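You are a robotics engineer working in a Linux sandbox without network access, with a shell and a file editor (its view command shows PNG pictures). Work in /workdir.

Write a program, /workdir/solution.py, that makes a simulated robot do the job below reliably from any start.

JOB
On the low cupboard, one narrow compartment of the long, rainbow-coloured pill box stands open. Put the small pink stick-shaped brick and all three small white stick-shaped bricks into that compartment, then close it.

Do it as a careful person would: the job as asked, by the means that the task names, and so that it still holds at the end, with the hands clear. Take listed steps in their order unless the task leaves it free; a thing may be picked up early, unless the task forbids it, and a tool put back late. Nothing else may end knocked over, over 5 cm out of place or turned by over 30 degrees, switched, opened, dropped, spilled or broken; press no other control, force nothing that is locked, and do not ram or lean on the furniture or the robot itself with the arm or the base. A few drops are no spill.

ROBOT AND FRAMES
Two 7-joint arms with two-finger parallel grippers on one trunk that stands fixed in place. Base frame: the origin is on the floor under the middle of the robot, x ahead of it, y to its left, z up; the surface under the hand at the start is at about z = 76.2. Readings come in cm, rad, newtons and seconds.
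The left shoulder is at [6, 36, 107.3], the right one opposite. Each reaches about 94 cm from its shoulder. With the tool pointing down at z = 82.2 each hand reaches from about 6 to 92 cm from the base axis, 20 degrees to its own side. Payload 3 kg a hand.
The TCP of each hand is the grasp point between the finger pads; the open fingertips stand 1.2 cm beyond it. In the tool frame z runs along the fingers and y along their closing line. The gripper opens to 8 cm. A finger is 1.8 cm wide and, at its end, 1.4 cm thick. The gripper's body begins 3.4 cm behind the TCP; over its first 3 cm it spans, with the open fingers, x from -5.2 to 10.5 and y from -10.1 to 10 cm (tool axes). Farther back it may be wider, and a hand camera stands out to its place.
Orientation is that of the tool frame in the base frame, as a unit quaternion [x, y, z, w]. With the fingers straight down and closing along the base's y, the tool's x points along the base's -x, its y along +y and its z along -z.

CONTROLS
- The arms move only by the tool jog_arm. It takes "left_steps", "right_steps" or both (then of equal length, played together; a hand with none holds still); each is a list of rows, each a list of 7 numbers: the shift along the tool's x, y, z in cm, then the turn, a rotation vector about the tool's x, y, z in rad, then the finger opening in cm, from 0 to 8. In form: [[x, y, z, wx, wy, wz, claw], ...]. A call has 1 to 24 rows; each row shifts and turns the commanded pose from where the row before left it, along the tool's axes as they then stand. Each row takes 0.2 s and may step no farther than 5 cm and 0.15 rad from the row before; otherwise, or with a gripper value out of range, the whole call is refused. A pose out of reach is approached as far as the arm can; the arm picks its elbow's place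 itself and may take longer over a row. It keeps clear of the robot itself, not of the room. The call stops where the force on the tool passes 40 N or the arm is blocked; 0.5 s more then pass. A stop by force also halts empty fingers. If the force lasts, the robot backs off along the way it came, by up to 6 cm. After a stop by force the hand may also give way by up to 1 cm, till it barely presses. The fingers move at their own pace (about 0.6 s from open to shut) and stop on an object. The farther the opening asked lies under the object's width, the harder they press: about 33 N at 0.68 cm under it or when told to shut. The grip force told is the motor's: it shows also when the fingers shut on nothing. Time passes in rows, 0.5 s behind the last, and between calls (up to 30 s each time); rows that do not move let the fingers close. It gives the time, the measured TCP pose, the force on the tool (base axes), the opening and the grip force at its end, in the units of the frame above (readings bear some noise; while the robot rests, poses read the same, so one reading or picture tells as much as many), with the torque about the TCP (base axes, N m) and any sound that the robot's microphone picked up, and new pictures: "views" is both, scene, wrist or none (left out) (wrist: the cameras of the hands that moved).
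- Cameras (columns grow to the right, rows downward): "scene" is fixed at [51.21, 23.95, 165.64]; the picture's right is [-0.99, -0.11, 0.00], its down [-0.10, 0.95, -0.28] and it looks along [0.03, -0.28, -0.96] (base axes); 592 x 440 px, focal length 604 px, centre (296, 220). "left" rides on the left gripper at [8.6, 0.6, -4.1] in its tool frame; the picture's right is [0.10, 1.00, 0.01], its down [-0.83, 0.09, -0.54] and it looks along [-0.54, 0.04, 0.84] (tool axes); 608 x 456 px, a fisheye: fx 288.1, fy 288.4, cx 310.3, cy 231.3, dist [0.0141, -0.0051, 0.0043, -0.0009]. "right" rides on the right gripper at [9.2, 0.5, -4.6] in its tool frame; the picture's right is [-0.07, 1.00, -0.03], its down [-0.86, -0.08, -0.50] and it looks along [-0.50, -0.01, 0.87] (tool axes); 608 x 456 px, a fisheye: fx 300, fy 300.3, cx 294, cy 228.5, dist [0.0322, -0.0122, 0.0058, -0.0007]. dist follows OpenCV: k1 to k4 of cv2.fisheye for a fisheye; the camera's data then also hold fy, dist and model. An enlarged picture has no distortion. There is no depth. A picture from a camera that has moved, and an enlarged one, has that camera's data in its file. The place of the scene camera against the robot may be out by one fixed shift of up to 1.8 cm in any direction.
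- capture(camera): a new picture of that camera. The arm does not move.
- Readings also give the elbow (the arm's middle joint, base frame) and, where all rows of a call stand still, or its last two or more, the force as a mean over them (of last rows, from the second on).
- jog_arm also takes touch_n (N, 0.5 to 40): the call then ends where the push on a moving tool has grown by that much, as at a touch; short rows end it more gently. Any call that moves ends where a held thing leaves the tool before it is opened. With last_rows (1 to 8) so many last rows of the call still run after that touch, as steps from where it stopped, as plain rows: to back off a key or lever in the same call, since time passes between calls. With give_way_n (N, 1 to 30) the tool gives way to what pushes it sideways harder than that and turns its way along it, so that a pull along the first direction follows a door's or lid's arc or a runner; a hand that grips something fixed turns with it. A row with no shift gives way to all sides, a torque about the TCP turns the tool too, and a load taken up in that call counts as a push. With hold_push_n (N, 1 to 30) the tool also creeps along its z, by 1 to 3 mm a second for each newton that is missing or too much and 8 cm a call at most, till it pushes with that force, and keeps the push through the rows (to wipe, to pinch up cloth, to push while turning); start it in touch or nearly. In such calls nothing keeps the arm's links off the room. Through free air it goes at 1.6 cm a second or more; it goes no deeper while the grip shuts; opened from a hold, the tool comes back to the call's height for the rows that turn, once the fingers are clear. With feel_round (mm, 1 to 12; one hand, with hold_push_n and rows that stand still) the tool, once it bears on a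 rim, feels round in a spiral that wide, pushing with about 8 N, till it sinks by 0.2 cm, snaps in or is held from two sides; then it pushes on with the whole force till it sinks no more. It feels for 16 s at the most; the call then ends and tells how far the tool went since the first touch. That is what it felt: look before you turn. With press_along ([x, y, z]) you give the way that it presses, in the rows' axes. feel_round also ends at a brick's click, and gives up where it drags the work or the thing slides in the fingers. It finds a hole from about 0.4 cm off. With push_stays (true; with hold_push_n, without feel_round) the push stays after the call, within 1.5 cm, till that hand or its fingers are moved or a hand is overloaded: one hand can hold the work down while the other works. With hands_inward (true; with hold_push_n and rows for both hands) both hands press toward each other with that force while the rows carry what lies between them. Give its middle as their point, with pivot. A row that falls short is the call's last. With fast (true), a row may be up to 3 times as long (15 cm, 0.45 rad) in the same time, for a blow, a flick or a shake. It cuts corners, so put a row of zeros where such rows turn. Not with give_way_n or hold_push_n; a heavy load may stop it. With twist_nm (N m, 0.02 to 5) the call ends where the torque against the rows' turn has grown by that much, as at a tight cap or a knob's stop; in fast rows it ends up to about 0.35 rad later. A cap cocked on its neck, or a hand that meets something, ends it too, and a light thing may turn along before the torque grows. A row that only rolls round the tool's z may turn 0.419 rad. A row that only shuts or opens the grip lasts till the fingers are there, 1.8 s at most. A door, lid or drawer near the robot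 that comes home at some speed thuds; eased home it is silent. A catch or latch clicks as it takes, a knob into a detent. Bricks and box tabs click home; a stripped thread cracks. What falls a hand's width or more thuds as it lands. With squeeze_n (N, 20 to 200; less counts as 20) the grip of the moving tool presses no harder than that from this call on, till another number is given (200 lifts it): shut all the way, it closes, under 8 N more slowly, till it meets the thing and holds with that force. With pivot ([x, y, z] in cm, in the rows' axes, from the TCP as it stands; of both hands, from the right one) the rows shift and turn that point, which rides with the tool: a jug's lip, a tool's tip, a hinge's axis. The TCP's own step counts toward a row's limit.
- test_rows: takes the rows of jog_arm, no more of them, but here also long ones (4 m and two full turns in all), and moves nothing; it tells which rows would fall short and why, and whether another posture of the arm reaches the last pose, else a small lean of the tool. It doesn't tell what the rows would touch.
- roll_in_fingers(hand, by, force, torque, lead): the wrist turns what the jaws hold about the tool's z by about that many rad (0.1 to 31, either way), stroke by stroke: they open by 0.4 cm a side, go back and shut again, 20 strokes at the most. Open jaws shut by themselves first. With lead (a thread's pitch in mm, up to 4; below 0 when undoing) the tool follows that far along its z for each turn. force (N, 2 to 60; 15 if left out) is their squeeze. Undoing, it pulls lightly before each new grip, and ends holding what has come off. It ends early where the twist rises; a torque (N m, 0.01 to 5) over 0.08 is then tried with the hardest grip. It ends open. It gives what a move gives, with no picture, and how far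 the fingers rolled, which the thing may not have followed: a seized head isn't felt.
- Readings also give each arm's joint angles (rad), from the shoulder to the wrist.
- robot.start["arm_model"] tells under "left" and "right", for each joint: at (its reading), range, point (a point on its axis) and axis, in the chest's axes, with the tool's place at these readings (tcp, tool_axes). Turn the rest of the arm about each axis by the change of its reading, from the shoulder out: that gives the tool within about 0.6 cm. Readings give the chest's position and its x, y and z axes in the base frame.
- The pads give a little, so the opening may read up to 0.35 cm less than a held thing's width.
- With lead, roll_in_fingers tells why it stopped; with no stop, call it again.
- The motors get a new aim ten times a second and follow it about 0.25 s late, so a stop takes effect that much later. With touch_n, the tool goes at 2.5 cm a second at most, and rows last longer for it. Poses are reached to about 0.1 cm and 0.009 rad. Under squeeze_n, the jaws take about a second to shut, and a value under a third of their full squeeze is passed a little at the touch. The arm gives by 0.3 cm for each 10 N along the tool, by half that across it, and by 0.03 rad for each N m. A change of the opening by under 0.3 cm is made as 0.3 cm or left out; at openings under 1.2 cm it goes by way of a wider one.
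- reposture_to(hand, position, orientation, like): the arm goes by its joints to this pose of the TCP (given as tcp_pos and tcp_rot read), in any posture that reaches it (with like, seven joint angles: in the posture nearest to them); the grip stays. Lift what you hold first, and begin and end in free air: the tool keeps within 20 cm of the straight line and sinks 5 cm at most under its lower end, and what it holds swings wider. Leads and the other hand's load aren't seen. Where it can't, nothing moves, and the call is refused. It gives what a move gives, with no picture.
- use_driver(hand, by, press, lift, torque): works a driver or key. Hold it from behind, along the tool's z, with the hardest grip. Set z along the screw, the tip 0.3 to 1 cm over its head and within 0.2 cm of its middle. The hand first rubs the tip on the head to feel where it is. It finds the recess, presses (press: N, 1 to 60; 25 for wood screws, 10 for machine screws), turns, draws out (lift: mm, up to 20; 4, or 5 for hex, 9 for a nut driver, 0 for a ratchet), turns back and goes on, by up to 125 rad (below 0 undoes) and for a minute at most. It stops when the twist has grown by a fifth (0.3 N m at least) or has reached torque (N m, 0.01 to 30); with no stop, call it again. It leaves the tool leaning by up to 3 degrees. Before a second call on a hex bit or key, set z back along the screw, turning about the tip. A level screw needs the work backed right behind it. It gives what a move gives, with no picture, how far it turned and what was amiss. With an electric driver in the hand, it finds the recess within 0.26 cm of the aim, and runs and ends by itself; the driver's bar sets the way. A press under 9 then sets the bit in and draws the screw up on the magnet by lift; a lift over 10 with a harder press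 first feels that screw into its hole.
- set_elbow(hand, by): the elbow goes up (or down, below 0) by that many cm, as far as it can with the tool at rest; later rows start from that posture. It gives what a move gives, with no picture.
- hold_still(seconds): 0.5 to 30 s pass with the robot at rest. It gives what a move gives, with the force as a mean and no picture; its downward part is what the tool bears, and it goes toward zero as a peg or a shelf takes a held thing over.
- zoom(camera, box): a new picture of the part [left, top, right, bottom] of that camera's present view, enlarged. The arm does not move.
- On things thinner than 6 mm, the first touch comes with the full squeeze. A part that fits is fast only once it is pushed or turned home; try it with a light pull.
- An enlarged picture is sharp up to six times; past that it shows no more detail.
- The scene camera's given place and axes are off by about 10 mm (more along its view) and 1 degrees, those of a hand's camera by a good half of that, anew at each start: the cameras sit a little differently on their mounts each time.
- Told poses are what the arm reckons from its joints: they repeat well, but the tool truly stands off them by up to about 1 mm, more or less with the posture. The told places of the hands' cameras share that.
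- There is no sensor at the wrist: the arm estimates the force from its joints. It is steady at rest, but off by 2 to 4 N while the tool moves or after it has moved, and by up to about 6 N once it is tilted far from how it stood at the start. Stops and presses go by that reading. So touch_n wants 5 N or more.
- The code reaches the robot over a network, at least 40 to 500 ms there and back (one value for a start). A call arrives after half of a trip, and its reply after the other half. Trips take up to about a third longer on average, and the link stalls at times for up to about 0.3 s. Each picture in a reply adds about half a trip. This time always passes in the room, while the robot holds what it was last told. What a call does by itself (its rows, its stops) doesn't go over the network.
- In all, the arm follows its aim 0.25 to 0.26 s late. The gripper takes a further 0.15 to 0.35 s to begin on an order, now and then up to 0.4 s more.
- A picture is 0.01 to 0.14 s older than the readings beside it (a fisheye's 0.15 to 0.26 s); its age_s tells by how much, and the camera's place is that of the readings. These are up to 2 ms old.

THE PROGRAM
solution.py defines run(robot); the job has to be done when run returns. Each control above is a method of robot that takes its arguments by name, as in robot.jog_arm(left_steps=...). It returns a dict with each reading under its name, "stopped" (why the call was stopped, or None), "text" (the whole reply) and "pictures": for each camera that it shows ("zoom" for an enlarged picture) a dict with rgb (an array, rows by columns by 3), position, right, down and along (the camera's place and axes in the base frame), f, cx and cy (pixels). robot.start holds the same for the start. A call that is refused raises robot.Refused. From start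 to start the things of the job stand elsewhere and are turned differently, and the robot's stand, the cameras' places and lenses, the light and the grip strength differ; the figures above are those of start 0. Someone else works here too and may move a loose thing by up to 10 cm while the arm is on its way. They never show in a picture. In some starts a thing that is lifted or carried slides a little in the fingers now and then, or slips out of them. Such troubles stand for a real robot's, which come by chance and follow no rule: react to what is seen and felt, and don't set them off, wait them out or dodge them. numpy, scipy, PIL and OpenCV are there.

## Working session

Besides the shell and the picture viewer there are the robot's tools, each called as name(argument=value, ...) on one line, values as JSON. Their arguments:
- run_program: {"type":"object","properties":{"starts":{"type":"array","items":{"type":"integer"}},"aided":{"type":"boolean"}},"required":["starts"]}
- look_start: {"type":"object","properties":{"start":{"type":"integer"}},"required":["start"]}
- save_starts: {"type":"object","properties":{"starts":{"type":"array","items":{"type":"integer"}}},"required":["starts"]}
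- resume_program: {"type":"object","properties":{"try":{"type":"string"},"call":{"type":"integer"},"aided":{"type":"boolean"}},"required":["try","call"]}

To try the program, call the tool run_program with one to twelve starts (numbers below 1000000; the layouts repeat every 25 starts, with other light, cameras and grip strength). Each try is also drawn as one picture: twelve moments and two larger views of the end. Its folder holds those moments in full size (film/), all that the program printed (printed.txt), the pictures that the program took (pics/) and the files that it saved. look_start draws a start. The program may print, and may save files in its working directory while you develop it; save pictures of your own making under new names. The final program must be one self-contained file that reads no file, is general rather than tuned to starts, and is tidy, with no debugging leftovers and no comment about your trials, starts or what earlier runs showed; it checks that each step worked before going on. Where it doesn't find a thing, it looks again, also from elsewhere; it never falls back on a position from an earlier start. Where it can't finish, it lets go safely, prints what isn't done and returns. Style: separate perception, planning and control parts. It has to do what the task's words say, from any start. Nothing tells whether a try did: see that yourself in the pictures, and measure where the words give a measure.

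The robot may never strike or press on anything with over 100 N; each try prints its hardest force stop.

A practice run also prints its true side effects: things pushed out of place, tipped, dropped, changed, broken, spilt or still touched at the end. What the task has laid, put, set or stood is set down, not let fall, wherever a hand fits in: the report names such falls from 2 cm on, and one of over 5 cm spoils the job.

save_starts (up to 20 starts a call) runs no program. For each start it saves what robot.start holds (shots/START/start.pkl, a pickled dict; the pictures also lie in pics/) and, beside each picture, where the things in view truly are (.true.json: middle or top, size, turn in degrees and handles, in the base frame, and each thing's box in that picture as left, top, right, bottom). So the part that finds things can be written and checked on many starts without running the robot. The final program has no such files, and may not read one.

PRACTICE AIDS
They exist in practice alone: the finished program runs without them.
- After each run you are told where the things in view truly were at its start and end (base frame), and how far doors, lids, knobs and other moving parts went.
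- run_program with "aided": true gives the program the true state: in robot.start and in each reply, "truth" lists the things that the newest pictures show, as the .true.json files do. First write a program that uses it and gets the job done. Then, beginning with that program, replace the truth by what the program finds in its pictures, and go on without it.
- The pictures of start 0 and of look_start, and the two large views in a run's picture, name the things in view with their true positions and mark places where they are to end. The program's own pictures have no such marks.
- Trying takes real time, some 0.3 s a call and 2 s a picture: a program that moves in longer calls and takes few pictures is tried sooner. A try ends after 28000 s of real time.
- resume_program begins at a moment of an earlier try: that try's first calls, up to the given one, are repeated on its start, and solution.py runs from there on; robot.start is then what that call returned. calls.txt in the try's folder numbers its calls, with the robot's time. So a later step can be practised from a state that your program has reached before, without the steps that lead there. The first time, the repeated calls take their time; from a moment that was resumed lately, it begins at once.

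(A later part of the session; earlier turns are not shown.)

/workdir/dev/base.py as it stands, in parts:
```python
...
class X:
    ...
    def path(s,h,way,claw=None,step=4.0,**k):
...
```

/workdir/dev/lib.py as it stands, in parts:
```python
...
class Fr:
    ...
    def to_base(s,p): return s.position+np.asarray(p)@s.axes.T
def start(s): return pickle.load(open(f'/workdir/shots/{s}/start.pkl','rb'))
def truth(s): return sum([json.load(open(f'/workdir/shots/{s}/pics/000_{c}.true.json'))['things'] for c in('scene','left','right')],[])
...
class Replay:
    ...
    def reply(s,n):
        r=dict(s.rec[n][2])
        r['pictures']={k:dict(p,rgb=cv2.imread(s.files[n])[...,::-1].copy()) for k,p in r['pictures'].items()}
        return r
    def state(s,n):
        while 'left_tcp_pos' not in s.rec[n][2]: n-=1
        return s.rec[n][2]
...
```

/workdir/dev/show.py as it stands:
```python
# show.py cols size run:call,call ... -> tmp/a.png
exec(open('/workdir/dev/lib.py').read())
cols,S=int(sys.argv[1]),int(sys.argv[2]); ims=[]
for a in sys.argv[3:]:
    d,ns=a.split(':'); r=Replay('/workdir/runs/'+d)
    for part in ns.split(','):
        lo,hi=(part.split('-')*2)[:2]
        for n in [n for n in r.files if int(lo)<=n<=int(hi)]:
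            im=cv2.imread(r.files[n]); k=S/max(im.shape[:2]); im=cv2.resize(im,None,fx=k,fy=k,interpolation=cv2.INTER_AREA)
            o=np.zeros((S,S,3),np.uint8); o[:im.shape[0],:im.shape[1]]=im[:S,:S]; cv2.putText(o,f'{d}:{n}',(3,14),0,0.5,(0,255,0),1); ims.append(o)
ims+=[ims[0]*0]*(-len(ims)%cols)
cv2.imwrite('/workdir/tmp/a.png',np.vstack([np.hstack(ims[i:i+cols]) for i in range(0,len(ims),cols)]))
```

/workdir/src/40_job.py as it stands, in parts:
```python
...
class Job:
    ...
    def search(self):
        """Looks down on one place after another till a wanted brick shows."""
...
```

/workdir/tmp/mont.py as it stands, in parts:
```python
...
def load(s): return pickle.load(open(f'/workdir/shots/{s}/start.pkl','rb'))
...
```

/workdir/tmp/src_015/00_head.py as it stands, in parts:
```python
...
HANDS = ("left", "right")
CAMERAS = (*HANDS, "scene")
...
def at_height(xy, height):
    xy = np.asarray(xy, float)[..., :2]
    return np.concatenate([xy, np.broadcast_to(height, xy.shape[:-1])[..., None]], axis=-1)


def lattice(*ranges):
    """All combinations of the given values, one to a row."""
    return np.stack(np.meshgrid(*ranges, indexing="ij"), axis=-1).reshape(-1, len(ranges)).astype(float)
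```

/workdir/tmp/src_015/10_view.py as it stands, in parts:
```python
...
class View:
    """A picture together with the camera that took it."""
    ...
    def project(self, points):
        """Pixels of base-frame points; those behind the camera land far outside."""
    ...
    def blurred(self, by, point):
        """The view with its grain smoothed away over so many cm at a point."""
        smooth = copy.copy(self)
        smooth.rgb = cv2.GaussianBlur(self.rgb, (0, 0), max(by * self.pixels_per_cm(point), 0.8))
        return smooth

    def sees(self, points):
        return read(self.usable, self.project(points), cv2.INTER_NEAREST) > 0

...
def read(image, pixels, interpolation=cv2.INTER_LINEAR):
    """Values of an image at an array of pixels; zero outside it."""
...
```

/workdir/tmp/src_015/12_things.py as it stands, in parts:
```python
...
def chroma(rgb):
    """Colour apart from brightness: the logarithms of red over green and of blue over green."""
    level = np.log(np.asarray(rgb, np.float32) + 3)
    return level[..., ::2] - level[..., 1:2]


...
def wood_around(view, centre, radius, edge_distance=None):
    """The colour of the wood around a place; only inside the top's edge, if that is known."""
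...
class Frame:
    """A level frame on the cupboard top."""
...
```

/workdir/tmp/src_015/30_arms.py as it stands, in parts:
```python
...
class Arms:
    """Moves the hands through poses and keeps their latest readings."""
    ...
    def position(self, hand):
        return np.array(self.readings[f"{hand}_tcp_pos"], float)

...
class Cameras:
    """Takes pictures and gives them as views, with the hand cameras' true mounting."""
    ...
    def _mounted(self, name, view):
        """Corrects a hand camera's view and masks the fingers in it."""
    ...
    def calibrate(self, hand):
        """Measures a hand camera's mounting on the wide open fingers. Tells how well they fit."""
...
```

View /workdir/tmp/a.png

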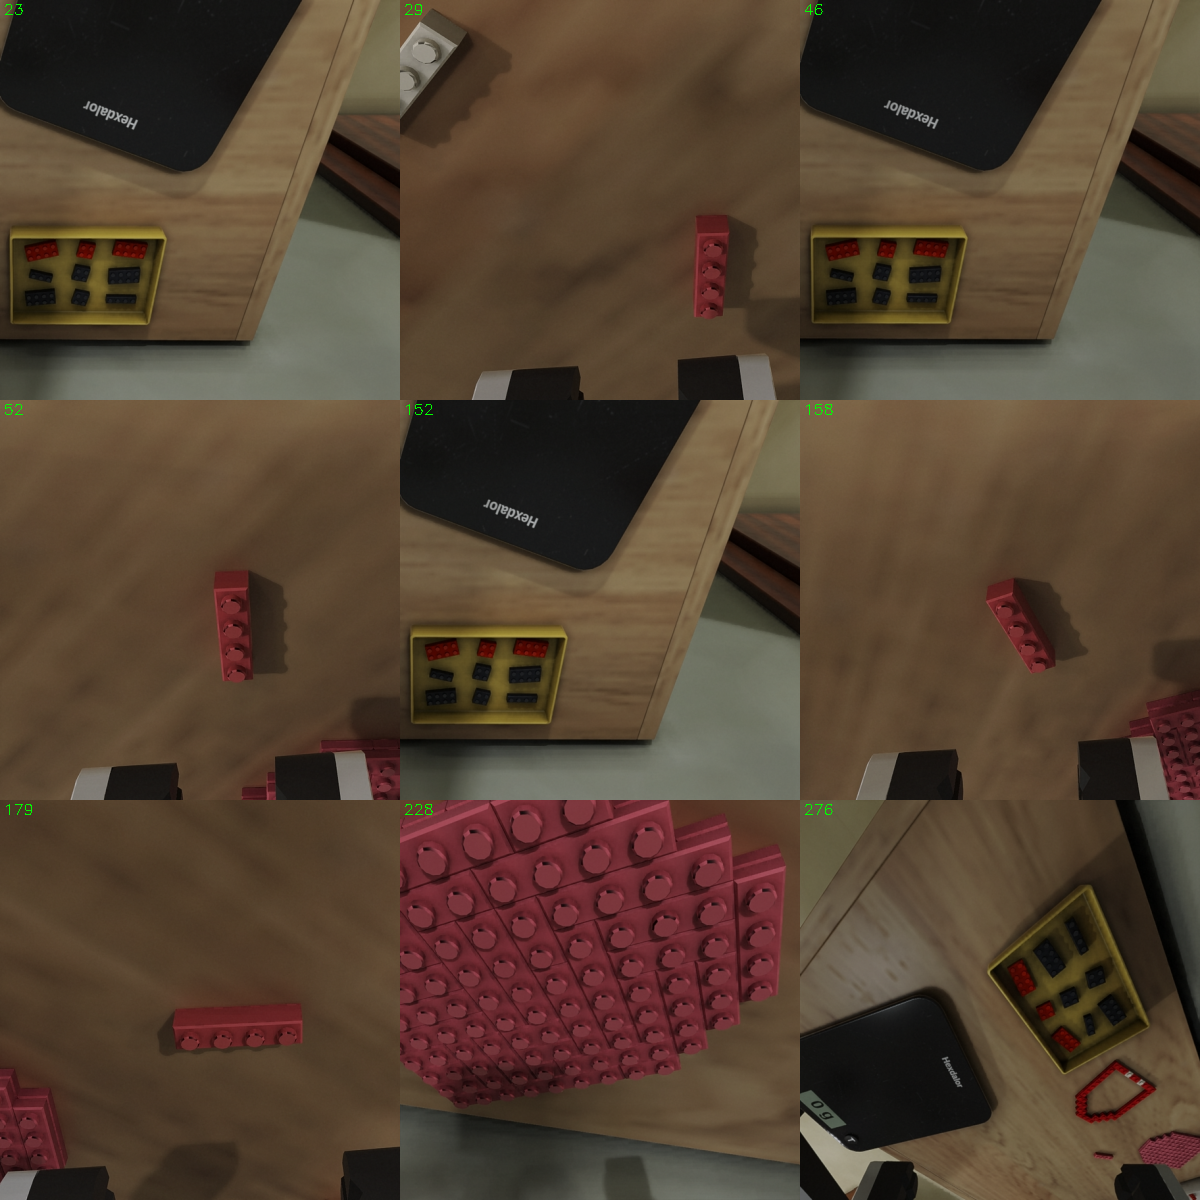

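```bash
cd /workdir && cat src/13_bricks.py; sed -n 1,80p src/10_view.py; grep -n "def wood_around" -A28 src/12_things.py; grep -n "def bare_wood" -A16 src/12_things.py; grep -n "def woodiness" -A16 src/12_things.py
```

```text
# ======================================================================================
# Perception: bricks
# ======================================================================================

@dataclass(frozen=True, eq=False)
class Brick:
    colour: str
    frame: Frame            # origin under its middle, x along its length
    score: float = 1.0


def brick_likeness(rgb, wood):
    """For each wanted colour, how much each pixel has it; and how much it is bare wood."""
    colour = chroma(rgb)
    tint = colour - wood
    redder, bluer = tint[..., 0], tint[..., 1]
    not_indigo, not_purple = ramp(colour[..., 1], 0.4, 0.2), ramp(colour @ [1, -1], 0.05, 0.25)
    white = ramp(tint @ [-0.5, 0.87], 0.08, 0.26) * ramp(redder, 0.1, 0.0) * ramp(redder, -0.75, -0.6) * not_indigo
    pink = ramp(redder, 0.1, 0.35) * ramp(bluer - 0.45 * redder, -0.02, 0.12) * not_purple
    return {"white": white, "pink": pink}, ramp(woodness(tint), 0.05, 0.4)


def stick_scores(image, cells, yaw, step):
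    """How well a stick of the brick's size, at each cell and this heading, stands out in an image."""
    def mean(xs, ys):
        return read(image, cells[:, None] + lattice(xs, ys) @ turned(yaw)[:2, :2].T / step).mean(axis=1)

    half, whole = np.array([0.2, 0.6, 1.05]), np.linspace(-1, 1, 5)
    body = np.minimum(mean(half, [-0.07, 0.07]), mean(-half, [-0.07, 0.07]))
    around = np.sort([mean([2.0, 2.4], [0]), mean([-2.0, -2.4], [0]), mean(whole, [1]), mean(whole, [-1])], axis=0)
    return body - 0.3 * around[3] - 0.8 * around[2]


def spot_bricks(view, tile, radius, wood, on_wood=True):
    """Stick-shaped patches of a wanted colour in a square around a frame, and at its height."""
    centre, reach = tile.origin, radius * np.abs(heading(tile.yaw)).sum() + 2.5
    grid = Grid(centre - reach, centre + reach, 0.1)
    points = at_height(grid.xy, centre[2])
    rgb, seen = grid.picture(view.blurred(0.04, centre), centre[2] + BRICK_HEIGHT / 2)
    colours, bare = brick_likeness(rgb, wood)
    ground = bare if on_wood else np.ones_like(bare)
    possible = seen & (cv2.blur(ground, (31, 31)) > 0.25) & (np.abs(tile.to_local(points)) < radius).all(axis=2)
    rim = np.concatenate([lattice(np.linspace(-2, 2, 9), [-1, 1], [0]), lattice([-2, 2], [-0.5, 0, 0.5], [0])])
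    bricks, yaws = [], np.radians(np.arange(0, 180, 10))
    for colour, image in colours.items():
        if on_wood:     # fills the hollow of an upturned brick; on the lids it would fill the lettering
            image = cv2.morphologyEx(image * seen, cv2.MORPH_CLOSE, np.ones((5, 5), np.uint8))
        places = points[possible & (image > 0.4)]
        if not len(places):
            continue
        image = cv2.GaussianBlur(image, (0, 0), 1.0)
        scores = np.array([stick_scores(image, grid.cells(places), yaw, grid.step) for yaw in yaws])
        score, best_yaw = scores.max(axis=0), yaws[scores.argmax(axis=0)]
        while score.max() > 0.45:
            frame = Frame(places[score.argmax()], best_yaw[score.argmax()])
            if read(ground * seen, grid.cells(frame.to_base(rim))).mean() > 0.35:
                bricks.append(Brick(colour, frame, float(score.max())))
            score[(np.abs(frame.to_local(places)) < [1.85, 0.8, 1]).all(axis=1)] = 0
    return bricks


def fit_brick(view, brick, wood):
    """Fits a lying brick's outline in a close-up. Its score falls by the share that does not fit.

    A side in the shade takes on the wood's tint, so outlines with and without each side are tried.
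    """
    image = brick_likeness(view.blurred(0.025, brick.frame.origin).rgb, wood)[0][brick.colour] * view.usable
    x, y, eye = BRICK_LENGTH / 2, BRICK_WIDTH / 2, brick.frame.to_local(view.position)
    flanks = [[(-x + 0.15, side * y), (x - 0.15, side * y)] for side in (-1, 1)]
    ends = [[(side * x, -y + 0.1), (side * x, y - 0.1)] for side in (-1, 1)]
    reaches = np.maximum(np.array([0.45, 0.3, 0.22]) * view.pixels_per_cm(brick.frame.origin), 3.5)

    def frame(params):
        return Frame(at_height(params[:2], brick.frame.origin[2]), params[2])

    def fit(flank_foot, end_foot):
        edges = [*prism_edges(flanks, (0, 0), flank_foot, BRICK_BODY, eye),
                 *prism_edges(ends, (0, 0), end_foot, BRICK_HEIGHT - 0.05, eye)]
        params, quality = fit_edges(lambda p: view.project(frame(p).to_base(edges)), [image] * 4,
                                    [*brick.frame.origin[:2], brick.frame.yaw], [1, 1, 0.5], reaches, 0.3)
        return Brick(brick.colour, frame(params), brick.score * (quality - 0.08 * (flank_foot + end_foot)))

    return max((fit(*feet) for feet in lattice([0, BRICK_BODY], [0, BRICK_BODY])), key=lambda found: found.score)


def same_place(one, other):
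    return np.linalg.norm((one.origin - other.origin)[:2]) < 1.5 and abs(wrap(one.yaw - other.yaw, np.pi)) < 0.3


def distinct(bricks, least_score=0.55):
    """The clear ones among some bricks, the clearest first, without second sightings of the same one."""
    kept = []
    for brick in sorted(bricks, key=lambda found: -found.score):
        if brick.score > least_score and not any(same_place(brick.frame, other.frame) for other in kept):
            kept.append(brick)
    return kept


def bare_wood(view, grid, centre, wood):
    """Where on a grid a view shows the bare cupboard top."""
    rgb, seen = grid.picture(view.blurred(0.1, centre), centre[2])
    return ((brick_likeness(rgb, wood)[1] > 0.1) & seen).astype(np.uint8)


def free_room(bare, grid, scene):
    """For each cell, the signed distance to the nearest thing on the top other than the job's bricks."""
    points = at_height(grid.xy, scene.height)
    taken = (bare == 0) & (scene.edge_distance(points) > 1)
    for brick in scene.bricks:
        taken &= (np.abs(brick.frame.to_local(points)) > [2.1, 1.1, 9]).any(axis=2)
    taken = cv2.morphologyEx(taken.astype(np.uint8), cv2.MORPH_OPEN, np.ones((3, 3), np.uint8))
    outside, inside = (cv2.distanceTransform(part, cv2.DIST_L2, 5) for part in (1 - taken, taken))
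    return (outside - inside) * grid.step


# ======================================================================================
# Perception: cameras
# ======================================================================================

class View:
    """A picture together with the camera that took it."""

    def __init__(self, picture, position=None, axes=None):
        self.rgb = np.asarray(picture["rgb"], np.float32)
        self.position = np.array(picture["position"] if position is None else position, float)
        told = [picture["right"], picture["down"], picture["along"]]
        self.axes = np.array(told if axes is None else axes, float)
        self.focal = np.array([picture["f"], picture.get("fy", picture["f"])])
        self.centre = np.array([picture["cx"], picture["cy"]]) - 0.5
        self.dist = picture["dist"] if picture.get("model") == "fisheye" else None
        self.size = np.array(self.rgb.shape[1::-1])
        self.usable = np.ones(self.rgb.shape[:2], np.uint8)

    def project(self, points):
        """Pixels of base-frame points; those behind the camera land far outside."""
        local = (np.asarray(points, float) - self.position) @ self.axes.T
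        if self.dist is None:
            gain = 1.0 / np.maximum(local[..., 2], 1e-3)
        else:
            radius = np.maximum(np.hypot(local[..., 0], local[..., 1]), 1e-9)
            angle = np.arctan2(radius, local[..., 2])
            bend = 1 + sum(k * angle ** (2 * i + 2) for i, k in enumerate(self.dist))
            gain = np.where(angle < FISHEYE_LIMIT, angle * bend, 50.0) / radius
        return np.clip(self.centre + self.focal * local[..., :2] * gain[..., None], -2e4, 2e4)

    def pixels_per_cm(self, point):
        return self.focal[0] / max((point - self.position) @ self.axes[2], 1.0)

    def blurred(self, by, point):
        """The view with its grain smoothed away over so many cm at a point."""
        smooth = copy.copy(self)
        smooth.rgb = cv2.GaussianBlur(self.rgb, (0, 0), max(by * self.pixels_per_cm(point), 0.8))
        return smooth

    def sees(self, points):
        return read(self.usable, self.project(points), cv2.INTER_NEAREST) > 0

    def without(self, corners):
        """The view with the part that a convex body covers marked as not usable."""
        masked, pixels = copy.copy(self), self.project(corners)
        pixels = pixels[np.abs(pixels).max(axis=1) < 5000]
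        if len(pixels) > 2:
            masked.usable = cv2.fillConvexPoly(self.usable.copy(), cv2.convexHull(pixels.astype(np.int32)), 0)
        return masked


def read(image, pixels, interpolation=cv2.INTER_LINEAR):
    """Values of an image at an array of pixels; zero outside it."""
    pixels = np.asarray(pixels, np.float32)
    count = pixels.size // 2
    table = np.resize(pixels, (count // 256 + 1, 256, 2))
    values = cv2.remap(image, table, None, interpolation).reshape(-1, *image.shape[2:])
    return values[:count].reshape(pixels.shape[:-1] + image.shape[2:])


class Grid:
    """A level raster in the base frame: its columns run along x and its rows along y."""

    def __init__(self, low, high, step):
        self.low, self.step = np.array(low[:2], float), step
        x, y = np.meshgrid(np.arange(low[0], high[0], step), np.arange(low[1], high[1], step))
        self.xy = np.dstack([x, y])

    def cells(self, xy):
        return (np.asarray(xy)[..., :2] - self.low) / self.step

    def place(self, cells):
        return self.low + np.asarray(cells) * self.step

    def picture(self, view, height):
        """A view redrawn as seen from straight above, and where it holds anything."""
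        pixels = view.project(at_height(self.xy, height))
        return read(view.rgb, pixels), read(view.usable, pixels, cv2.INTER_NEAREST) > 0


47:def wood_around(view, centre, radius, edge_distance=None):
48-    """The colour of the wood around a place; only inside the top's edge, if that is known."""
49-    offsets = np.linspace(-radius, radius, 50)
50-    points = centre + lattice(offsets, offsets, [0])
51-    if edge_distance:
52-        points = points[edge_distance(points) > 0]
53-    return wood_chroma(read(view.rgb, view.project(points))[view.sees(points)])
54-
55-
56-def woodness(tint):
57-    """How much a colour, given relative to the cupboard's, is the cupboard's."""
58-    paler, other = tint @ [-0.5, 0.87], tint @ [0.87, 0.5]
59-    return np.exp(-0.5 * ((paler / 0.13) ** 2 + (other / 0.07) ** 2)).astype(np.float32)
60-
61-
62-# ======================================================================================
63-# Perception: the pill box, the cupboard top and the jar
64-# ======================================================================================
65-
66-@dataclass(frozen=True)
67-class Frame:
68-    """A level frame on the cupboard top."""
69-    origin: np.ndarray
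70-    yaw: float
71-    scale: float = 1.0
72-
73-    def to_base(self, points):
74-        return self.origin + self.scale * np.asarray(points, float) @ turned(self.yaw).T
75-
```

```bash
cd /workdir && cat dev/brickset.py dev/bricktest.py dev/scantest.py dev/hardtest.py | cut -c1-260; python dev/show.py 3 400 017_start619:24,102,139
```

```text
exec(open('/workdir/dev/lib.py').read())
import re
out=[]
for d in sorted(glob.glob('/workdir/runs/0*_start*')):
    if not os.path.exists(d+'/rec.pkl'): continue
    r=Replay(d); arms=Arms(r); cams=Cameras(r,arms)
    if not r.start.get('truth'): continue
    for h in HANDS: q=cams.calibrate(h)
    top=[t for t in r.start['truth'] if t['name']=='parts box'][0]['top'][2]-0.16
    for line in open(d+'/log.txt'):
        m=re.match(r'\[(\d+)\]\s+refit_brick (\w+)\(\[(.*?)\]',line)
        if not m or r.rec[int(m[1])][0]!='zoom': continue
        n=int(m[1]); o=np.array(m[3].split(),float)
        T=[t for t in r.rec[n][2].get('truth',[]) if t['name']=='four-stud brick']
        if not T: continue
        t=min(T,key=lambda t:np.linalg.norm(o[:2]-t['centre'][:2]))
        if np.linalg.norm(o[:2]-t['centre'][:2])>1.0 or t['centre'][2]>top+0.6: continue
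        name=r.rec[n][1]['camera']; arms.readings=r.state(n)
        v=cams._mounted(name,View(r.reply(n)['pictures']['zoom']))
        out.append(dict(d=os.path.basename(d),n=n,colour=m[2],view=dict(vars(v),rgb=v.rgb.astype(np.uint8)),origin=at_height(t['centre'],top),yaw=np.radians(t['yaw'])))
pickle.dump(out,open('/workdir/tmp/brickset.pkl','wb')); print(len(out))
exec(open('/workdir/dev/lib.py').read())
D=[x for x in pickle.load(open('/workdir/tmp/brickset.pkl','rb')) if not (x['d']=='013_start2' and 140<x['n']<146)]
if len(sys.argv)>1: exec(open(sys.argv[1]).read())
def ev(verbose=True):
    rows=[]
    for x in D:
        v=View.__new__(View); vars(v).update(x['view']); v.rgb=v.rgb.astype(np.float32)
        T=Frame(x['origin'],x['yaw']); wood=wood_around(v,T.origin,5)
        F=[fit_brick(v,b,wood) for b in spot_bricks(v,T,2.5,wood) if b.colour==x['colour']]
        if not F: print('none',x['d'],x['n']); continue
        b=min(F,key=lambda b:np.linalg.norm(b.frame.origin-T.origin)); e=T.to_local(b.frame.origin)*-np.sign(T.to_local(v.position))
        rows.append((x['d'],x['n'],e[0],e[1],np.degrees(wrap(b.frame.yaw-T.yaw,np.pi)),b.score))
    A=np.array([r[2:] for r in rows]); print(len(A),'mean',A.mean(0),'sd',A.std(0),'max',np.abs(A).max(0),'qmin',np.percentile(A[:,3],[0,5,25]))
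    for r in rows:
        if verbose and (abs(r[2])>0.28 or abs(r[3])>0.2): print('  ',r[0],r[1],np.array(r[2:]))
for P in (eval(sys.argv[2]) if len(sys.argv)>2 else [{}]): print(P); ev(len(sys.argv)<4)
exec(open('/workdir/dev/lib.py').read())
import re,io
_d=distinct; ALL=[]
def distinct(b): ALL[:]=b; return _d(b)
for d in sorted(sum([glob.glob('/workdir/runs/%s_start*'%k) for k in sys.argv[1:]],[])):
    n=[int(m[1]) for m in (re.match(r'\[(\d+)\]\s+scan',l) for l in open(d+'/log.txt')) if m][0]
    t=time.process_time()
    with contextlib.redirect_stdout(io.StringIO()): j,r=replay(d,n)
    T=np.array([t['centre'][:2] for t in r.start['truth'] if t['name']=='four-stud brick'])
    if not j.scene or j.scene.grid is None: print(d,'no replay'); continue
    good=[b for b in ALL if np.linalg.norm(T-b.frame.origin[:2],axis=1).min()<1.0]; bad=[b for b in ALL if b not in good]
    print(d[-12:],'kept',[(b.colour[0],round(b.score,2),round(np.linalg.norm(T-b.frame.origin[:2],axis=1).min(),1)) for b in j.scene.bricks],'false',sorted([round(b.score,2) for b in bad])[-3:],'%.1fs'%(time.process_time()-t))
exec(open('/workdir/dev/lib.py').read())
ims=[]; res=[]
for x in pickle.load(open('/workdir/tmp/hardset.pkl','rb')):
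    v=View.__new__(View); vars(v).update(x['view']); v.rgb=v.rgb.astype(np.float32)
    T=Frame(x['origin'],x['yaw']); B=Frame(*x['box']); sc=Scene(B,B,3); wood=wood_around(v,T.origin,5); v=v.without(sc.box_corners())
    F=[(round(b.score,2),round(float(fit_brick(v,b,wood).score),2),round(float(np.linalg.norm(fit_brick(v,b,wood).frame.origin-T.origin)),1)) for b in spot_bricks(v,T,2.5,wood) if b.colour==x['colour'] and np.linalg.norm(b.frame.origin-T.origin)<1.1]
    res.append(f"{x['d'][9:]}:{x['n']} {F[:1]}")
    xs,ys=np.arange(-2.5,2.5,.025),np.arange(-1.2,1.2,.025); P=v.project(T.to_base(lattice(xs,ys,[.3]))).reshape(len(xs),len(ys),2)
    a=read(v.blurred(.04,T.origin).rgb,P); L=brick_likeness(a,wood)[0][x['colour']]; u=read(v.usable,P)
    o=np.hstack([np.clip(a*110/np.median(a),0,255),np.dstack([L,L,np.maximum(L,1-u)])*255]).astype(np.uint8)[...,::-1].copy(); cv2.putText(o,res[-1].split()[0],(2,12),0,.45,(0,255,0)); ims.append(o)
print('; '.join(res))
ims+=[ims[0]*0]*(-len(ims)%8); cv2.imwrite('/workdir/tmp/a.png',np.vstack([np.hstack(ims[i:i+8]) for i in range(0,len(ims),8)]))
```

View /workdir/tmp/a.png

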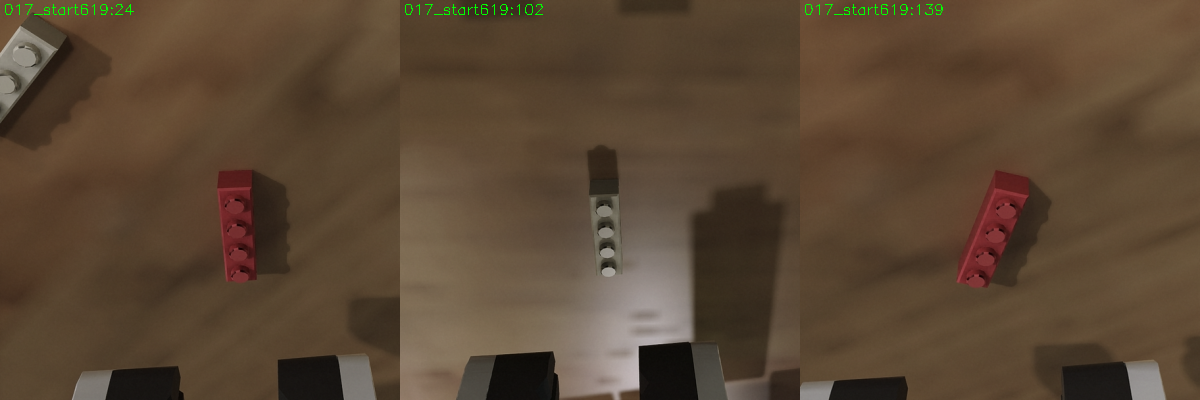

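save_starts(starts=[1000,1026,1052,1078,1104,1130,1156,1182,1208,1234,1260,1286,1312,1338,1364,1390,1416,1442,1468,1494])

```text
shots/1000: start.pkl, pics/000_scene.true.json, pics/000_right.true.json, pics/000_left.true.json
shots/1026: start.pkl, pics/000_scene.true.json, pics/000_right.true.json, pics/000_left.true.json
shots/1052: start.pkl, pics/000_scene.true.json, pics/000_right.true.json, pics/000_left.true.json
shots/1078: start.pkl, pics/000_scene.true.json, pics/000_right.true.json, pics/000_left.true.json
shots/1104: start.pkl, pics/000_scene.true.json, pics/000_right.true.json, pics/000_left.true.json
shots/1130: start.pkl, pics/000_scene.true.json, pics/000_right.true.json, pics/000_left.true.json
shots/1156: start.pkl, pics/000_scene.true.json, pics/000_right.true.json, pics/000_left.true.json
shots/1182: start.pkl, pics/000_scene.true.json, pics/000_right.true.json, pics/000_left.true.json
shots/1208: start.pkl, pics/000_scene.true.json, pics/000_right.true.json, pics/000_left.true.json
shots/1234: start.pkl, pics/000_scene.true.json, pics/000_right.true.json, pics/000_left.true.json
shots/1260: start.pkl, pics/000_scene.true.json, pics/000_right.true.json, pics/000_left.true.json
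shots/1286: start.pkl, pics/000_scene.true.json, pics/000_right.true.json, pics/000_left.true.json
shots/1312: start.pkl, pics/000_scene.true.json, pics/000_right.true.json, pics/000_left.true.json
shots/1338: start.pkl, pics/000_scene.true.json, pics/000_right.true.json, pics/000_left.true.json
shots/1364: start.pkl, pics/000_scene.true.json, pics/000_right.true.json, pics/000_left.true.json
shots/1390: start.pkl, pics/000_scene.true.json, pics/000_right.true.json, pics/000_left.true.json
shots/1416: start.pkl, pics/000_scene.true.json, pics/000_right.true.json, pics/000_left.true.json
shots/1442: start.pkl, pics/000_scene.true.json, pics/000_right.true.json, pics/000_left.true.json
shots/1468: start.pkl, pics/000_scene.true.json, pics/000_right.true.json, pics/000_left.true.json
shots/1494: start.pkl, pics/000_scene.true.json, pics/000_right.true.json, pics/000_left.true.json
```

save_starts(starts=[2000,2026,2052,2078,2104,2130,2156,2182,2208,2234,2260,2286,2312,2338,2364,2390,2416,2442,2468,619])

```text
shots/2000: start.pkl, pics/000_scene.true.json, pics/000_right.true.json, pics/000_left.true.json
shots/2026: start.pkl, pics/000_scene.true.json, pics/000_right.true.json, pics/000_left.true.json
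shots/2052: start.pkl, pics/000_scene.true.json, pics/000_right.true.json, pics/000_left.true.json
shots/2078: start.pkl, pics/000_scene.true.json, pics/000_right.true.json, pics/000_left.true.json
shots/2104: start.pkl, pics/000_scene.true.json, pics/000_right.true.json, pics/000_left.true.json
shots/2130: start.pkl, pics/000_scene.true.json, pics/000_right.true.json, pics/000_left.true.json
shots/2156: start.pkl, pics/000_scene.true.json, pics/000_right.true.json, pics/000_left.true.json
shots/2182: start.pkl, pics/000_scene.true.json, pics/000_right.true.json, pics/000_left.true.json
shots/2208: start.pkl, pics/000_scene.true.json, pics/000_right.true.json, pics/000_left.true.json
shots/2234: start.pkl, pics/000_scene.true.json, pics/000_right.true.json, pics/000_left.true.json
shots/2260: start.pkl, pics/000_scene.true.json, pics/000_right.true.json, pics/000_left.true.json
shots/2286: start.pkl, pics/000_scene.true.json, pics/000_right.true.json, pics/000_left.true.json
shots/2312: start.pkl, pics/000_scene.true.json, pics/000_right.true.json, pics/000_left.true.json
shots/2338: start.pkl, pics/000_scene.true.json, pics/000_right.true.json, pics/000_left.true.json
shots/2364: start.pkl, pics/000_scene.true.json, pics/000_right.true.json, pics/000_left.true.json
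shots/2390: start.pkl, pics/000_scene.true.json, pics/000_right.true.json, pics/000_left.true.json
shots/2416: start.pkl, pics/000_scene.true.json, pics/000_right.true.json, pics/000_left.true.json
shots/2442: start.pkl, pics/000_scene.true.json, pics/000_right.true.json, pics/000_left.true.json
shots/2468: start.pkl, pics/000_scene.true.json, pics/000_right.true.json, pics/000_left.true.json
shots/619: start.pkl, pics/000_scene.true.json, pics/000_right.true.json, pics/000_left.true.json
```

```bash
cd /workdir && ls shots | tr '\n' ' '; sed -n 1,46p src/12_things.py; python - <<'EOF'
import json
t=json.load(open('/workdir/shots/0/pics/000_scene.true.json'))
for x in t['things']:
    if x['name'] in('brick roof slab','closed brick ring','four-stud brick'): print(x)
EOF
```

```text
0 1 10 1000 1026 1052 1078 11 1104 1130 1156 1182 12 1208 1234 1260 1286 13 1312 1338 1364 1390 14 1416 1442 1468 1494 15 16 17 18 19 2 2000 2026 2052 2078 2104 2130 2156 2182 2208 2234 2260 2286 2312 2338 2364 2390 2416 2442 2468 3 4 5 6 619 7 8 9 # ======================================================================================
# Perception: colours
# ======================================================================================

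def chroma(rgb):
    """Colour apart from brightness: the logarithms of red over green and of blue over green."""
    level = np.log(np.asarray(rgb, np.float32) + 3)
    return level[..., ::2] - level[..., 1:2]


def ramp(value, low, high):
    return np.clip((value - low) / (high - low), 0, 1).astype(np.float32)


def lid_likeness(rgb):
    """For each lid, how much each pixel has that lid's colour."""
    hue, saturation, value = np.moveaxis(cv2.cvtColor(rgb / 255, cv2.COLOR_RGB2HSV), -1, 0)
    maps = []
    for lid_hue in LID_HUES:
        warm = lid_hue < 90
        vivid = ramp(saturation, 0.6, 0.8) if warm else ramp(saturation, 0.25, 0.5)
        near = np.exp(-0.5 * (wrap(hue - lid_hue, 360) / (11 if warm else 19)) ** 2)
        maps.append((vivid * near * ramp(value, 0.06, 0.12)).astype(np.float32))
    return maps


def likeness(rgb, colour, tolerance):
    """1 where a pixel has the given colour at any brightness, falling to 0 at the tolerance."""
    def shares(values):
        return (values + 2) / (values + 2).sum(axis=-1, keepdims=True)
    return ramp(np.linalg.norm(shares(rgb) - shares(colour), axis=-1), tolerance, 0.2 * tolerance)


def wood_chroma(rgb):
    """The commonest wood-like colour among some pixels."""
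    rgb = rgb.reshape(-1, 3)
    rgb = rgb[::len(rgb) // 5000 + 1]
    values = chroma(rgb[(rgb.max(axis=1) > 25) & (rgb.max(axis=1) < 254)])
    values = values[(np.abs(values - [0.35, -0.5]) < [0.33, 0.4]).all(axis=1)]
    if len(values) < 10:
        return np.array([0.35, -0.5])
    seeds = values[::len(values) // 100 + 1]
    near = np.linalg.norm(values - seeds[:, None], axis=2) < 0.1
    return np.median(values[near[near.sum(axis=1).argmax()]], axis=0)


{'name': 'four-stud brick', 'centre': [66.4, -11.5, 76.4], 'size': [2.8, 0.7, 0.6], 'yaw': -98.0, 'tilt': 0, 'foot_top_z': [76.1, 76.7], 'box': [235, 146, 244, 164]}
{'name': 'four-stud brick', 'centre': [42.7, 20.3, 76.4], 'size': [2.8, 0.7, 0.6], 'yaw': -117.0, 'tilt': 0, 'foot_top_z': [76.1, 76.7], 'box': [369, 367, 383, 386]}
{'name': 'four-stud brick', 'centre': [75.5, 3.1, 76.4], 'size': [2.8, 0.7, 0.6], 'yaw': 163.0, 'tilt': 0, 'foot_top_z': [76.1, 76.7], 'box': [158, 232, 177, 243]}
{'name': 'four-stud brick', 'centre': [47.7, 13.1, 76.4], 'size': [2.8, 0.7, 0.6], 'yaw': 96.0, 'tilt': 0, 'foot_top_z': [76.1, 76.7], 'box': [342, 312, 347, 332]}
```

```bash
cd /workdir && cat > dev/casts.py <<'EOF'
exec(open('/workdir/dev/lib.py').read())
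import matplotlib
rows=[]
S=sorted(int(s) for s in os.listdir('/workdir/shots'))
EOF
python -c "import matplotlib; print(matplotlib.__version__)"; python - <<'EOF'
exec(open('/workdir/dev/lib.py').read())
for s in (19,619,1494,0,1000,2000):
    T=truth(s); print(s,[(t['name'],t.get('centre')) for t in T if t['name'] in('brick roof slab','closed brick ring')][:3],[t['top'] for t in T if t['name']=='parts box'][:1])
EOF
```

```text
19 [('closed brick ring', [66.6, 16.7, 75.4]), ('brick roof slab', [78.6, 6.7, 75.4]), ('closed brick ring', [66.6, 16.7, 75.4])] [[63.7, -18.9, 75.3]]
619 [('closed brick ring', [66.6, 16.7, 75.4]), ('closed brick ring', [66.6, 16.7, 75.4]), ('closed brick ring', [66.6, 16.7, 75.4])] [[63.7, -18.9, 75.3]]
1494 [('closed brick ring', [66.6, 16.7, 75.4]), ('closed brick ring', [66.6, 16.7, 75.4]), ('closed brick ring', [66.6, 16.7, 75.4])] [[63.7, -18.9, 75.3]]
0 [] [[57.6, 9.8, 76.3]]
1000 [] [[57.6, 9.8, 76.3]]
2000 [('closed brick ring', [69.3, 25.7, 76.4]), ('closed brick ring', [69.3, 25.7, 76.4]), ('closed brick ring', [69.3, 25.7, 76.4])] [[57.6, 9.8, 76.3]]Traceback (most recent call last):
  File "<string>", line 1, in <module>
    import matplotlib; print(matplotlib.__version__)
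    ^^^^^^^^^^^^^^^^^
ModuleNotFoundError: No module named 'matplotlib'
```

```bash
cd /workdir && cat > dev/casts.py <<'EOF'
exec(open('/workdir/dev/lib.py').read())
S=sorted(int(s) for s in os.listdir('/workdir/shots'))
P={}
def note(l,T):
    for t in T:
        if t['name'] in('brick roof slab','closed brick ring'): P.setdefault((l,t['name']),np.array(t['centre']))
for s in S: note(s%25,truth(s))
starts={s:start(s) for s in S}
for d in glob.glob('/workdir/runs/01[1-7]_start*/rec.pkl'):
    s=int(d.split('start')[1].split('/')[0]); rec=pickle.load(open(d,'rb'))
    for x in rec[:25]:
        if isinstance(x[2],dict): note(s%25,x[2].get('truth') or [])
    starts.setdefault(s,rec[0][2])
rows=[]
for s,st in starts.items():
    for c,p in st['pictures'].items():
        v=View(p); out=[]
        if (s%25,'brick roof slab') not in P or (s%25,'closed brick ring') not in P: continue
        a,b=P[s%25,'brick roof slab'],P[s%25,'closed brick ring']
        if not v.sees(np.array([a,b])).all(): continue
        wood=wood_around(v,(a+b)/2,12)
        for o,rad,frac in((a,2.0,.6),(b,6,.05)):
            pts=o+lattice(np.linspace(-rad,rad,40),np.linspace(-rad,rad,40),[0.3]); rgb=read(v.rgb,v.project(pts))[v.sees(pts)]
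            ch=chroma(rgb); k=np.argsort(-ch[:,0])[:int(len(ch)*frac)]; out+=[*np.median(ch[k],0),np.median(rgb[k,0])]
        if out[0]-wood[0]>0.1: rows.append([s,CAMERAS.index(c),*wood,*out])
A=np.array(rows); np.save('/workdir/tmp/casts.npy',A); print(len(A))
im=np.full((800,1400,3),255,np.uint8)
def px(r,b,o): return int(o+100+r*220),int(330-b*330)
for o in(0,700):
    for g in np.arange(-1.4,2.6,.2):
        cv2.line(im,px(g,-1.4,o),px(g,1,o),(225,)*3); cv2.line(im,px(-.4,g,o),px(2.6,g,o),(225,)*3)
        cv2.putText(im,f'{g:.1f}',px(g,-1.35,o),0,.35,0); cv2.putText(im,f'{g:.1f}',px(-.4,g,o),0,.35,0)
for r in A:
    k=5 if r[0]==619 else 2
    cv2.circle(im,px(r[2],r[3],0),k,(0,120,160),-1);cv2.circle(im,px(r[4],r[5],0),k,(200,0,255),-1);cv2.circle(im,px(r[7],r[8],0),k,(0,0,200),-1)
    cv2.circle(im,px(r[4]-r[2],r[5]-r[3],700),k,(200,0,255),-1);cv2.circle(im,px(r[7]-r[2],r[8]-r[3],700),k,(0,0,200),-1)
for c in(-.02,.12): cv2.line(im,px(0,c,700),px(2,c+.9,700),(255,0,0))
cv2.imwrite('/workdir/tmp/a.png',im)
print(A[A[:,0]==619])
EOF
python dev/casts.py
```

```text
84
[[619.     2.     0.19  -0.35   0.85   0.14 130.72   2.43  -0.03  73.61]
 [619.     1.     0.25  -0.54   1.06   0.17 101.76   2.42   0.11  73.6 ]
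 [619.     0.     0.22  -0.44   0.9    0.06 128.13   2.23  -0.32  92.09]]
```

View /workdir/tmp/a.png

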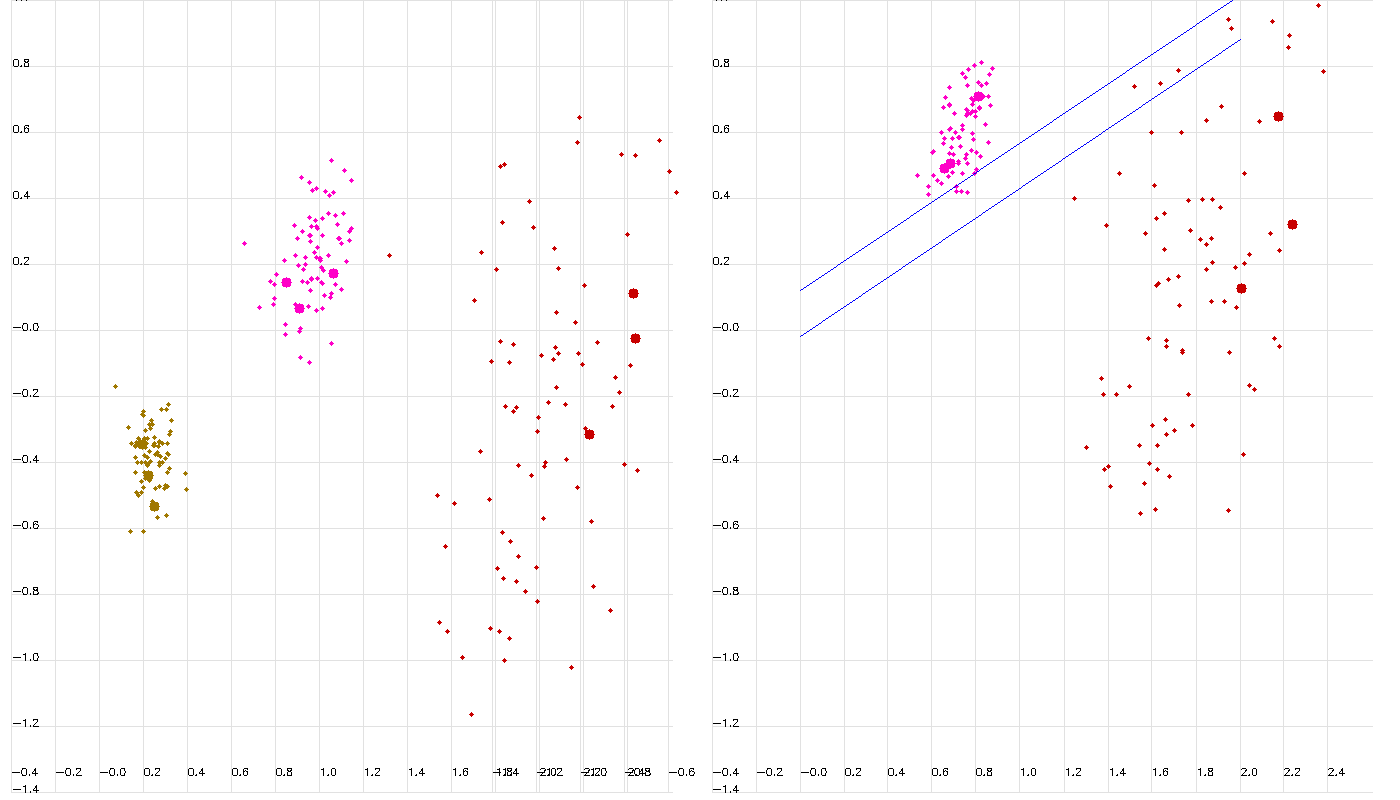

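```bash
cd /workdir && cat > dev/brickset.py <<'EOF'
exec(open('/workdir/dev/lib.py').read())
import re
out=[]
for d in sorted(glob.glob('/workdir/runs/0*_start*')):
    if not os.path.exists(d+'/rec.pkl'): continue
    r=Replay(d); arms=Arms(r); cams=Cameras(r,arms)
    if not r.start.get('truth'): continue
    try:
        for h in HANDS: q=cams.calibrate(h)
    except Done: continue
    top=[t for t in r.start['truth'] if t['name']=='parts box'][0]['top'][2]-0.16
    L=open(d+'/log.txt').read().split('\n')
    for i,line in enumerate(L):
        m=re.match(r'\[(\d+)\]\s+refit_brick (\w+)',line)
        if not m or r.rec[int(m[1])][0]!='zoom': continue
        n=int(m[1]); name=r.rec[n][1]['camera']; arms.readings=r.state(n); colour=m[2]
        if colour=='None':
            colour=re.search('a (pink|white) brick',L[i+1])
            if not colour: continue
            colour=colour[1]; o=arms.position(name)
        else: o=np.array(re.search(r'\(\[(.*?)\]',line)[1].split(),float)
        T=[t for t in r.rec[n][2].get('truth',[]) if t['name']=='four-stud brick']
        if not T: continue
        t=min(T,key=lambda t:np.linalg.norm(o[:2]-t['centre'][:2]))
        if np.linalg.norm(o[:2]-t['centre'][:2])>1.0 or t['centre'][2]>top+0.6: continue
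        v=cams._mounted(name,View(r.reply(n)['pictures']['zoom']))
        out.append(dict(d=os.path.basename(d),n=n,colour=colour,view=dict(vars(v),rgb=v.rgb.astype(np.uint8)),origin=at_height(t['centre'],top),yaw=np.radians(t['yaw'])))
pickle.dump(out,open('/workdir/tmp/brickset.pkl','wb')); print(len(out))
EOF
python dev/brickset.py && python dev/bricktest.py && cat > dev/tints.py <<'EOF'
exec(open('/workdir/dev/lib.py').read())
D=pickle.load(open('/workdir/tmp/brickset.pkl','rb'))
im=np.full((800,1200,3),255,np.uint8)
def px(r,b): return int(400+r*500),int(600-b*500)
for g in np.arange(-.6,1.6,.1):
    cv2.line(im,px(g,-.4),px(g,1.2),(225,)*3); cv2.line(im,px(-.8,g),px(1.6,g),(225,)*3); cv2.putText(im,f'{g:.1f}',px(g,-.35),0,.35,0); cv2.putText(im,f'{g:.1f}',px(-.75,g),0,.35,0)
for x in D:
    v=View.__new__(View); vars(v).update(x['view']); v.rgb=v.rgb.astype(np.float32); T=Frame(x['origin'],x['yaw']); wood=wood_around(v,T.origin,5); v=v.blurred(.04,T.origin)
    t=chroma(read(v.rgb,v.project(T.to_base(lattice(np.linspace(-1.2,1.2,9),[-.2,0,.2],[.47])))))-wood
    w=T.to_base(lattice(np.linspace(-2,2,5),[-1.2,1.2],[0])); w=chroma(read(v.rgb,v.project(w))[v.sees(w)])-wood
    for p in w: cv2.circle(im,px(*p),0,(0,120,160),-1)
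    for p in t[::3]: cv2.circle(im,px(*p),0,(220,150,255) if x['colour']=='pink' else (170,170,170),-1)
    cv2.circle(im,px(*np.median(t,0)),5 if '619' in x['d'] else 2,(200,0,255) if x['colour']=='pink' else (0,0,0),-1)
for c in(-.02,.12): cv2.line(im,px(0,c),px(2,c+.9),(255,0,0))
cv2.imwrite('/workdir/tmp/a.png',im)
EOF
python dev/tints.py
```

```text
224
{}
224 mean [ 0.11  0.02 -0.15  0.95] sd [0.25 0.2  0.66 0.12] max [2.21 1.94 4.78 1.  ] qmin [0.22 0.77 0.95]
   008_start0 41 [ 0.3   0.08 -0.64  0.99]
   011_start0 25 [ 0.35  0.15 -0.66  0.98]
   011_start0 41 [ 0.39  0.05 -0.64  0.99]
   011_start19 78 [1.92 1.9  3.3  0.22]
   012_start0 47 [ 0.36  0.03 -0.69  0.99]
   012_start0 102 [ 0.38  0.2  -0.07  0.92]
   012_start0 122 [ 0.3  -0.02 -0.56  0.97]
   012_start16 81 [ 0.09 -0.21  0.28  0.97]
   013_start11 50 [ 0.31  0.06 -0.08  0.99]
   013_start11 78 [ 0.37  0.01 -0.32  0.99]
   013_start11 137 [ 0.31 -0.1  -0.64  0.98]
   013_start11 166 [ 0.37  0.24 -0.15  0.95]
   014_start5 148 [-0.3  -0.   -0.24  0.49]
   014_start7 147 [ 1.86 -0.04 -4.78  0.27]
   015_start203 76 [-0.36 -0.06  0.6   0.86]
   015_start229 26 [0.35 0.02 0.37 0.99]
   015_start255 24 [ 0.33  0.03 -0.19  0.99]
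   015_start307 26 [-0.29 -0.05 -0.19  1.  ]
   015_start333 57 [-0.38  0.    0.38  0.86]
   017_start619 102 [ 2.21 -1.94  2.77  0.27]
```

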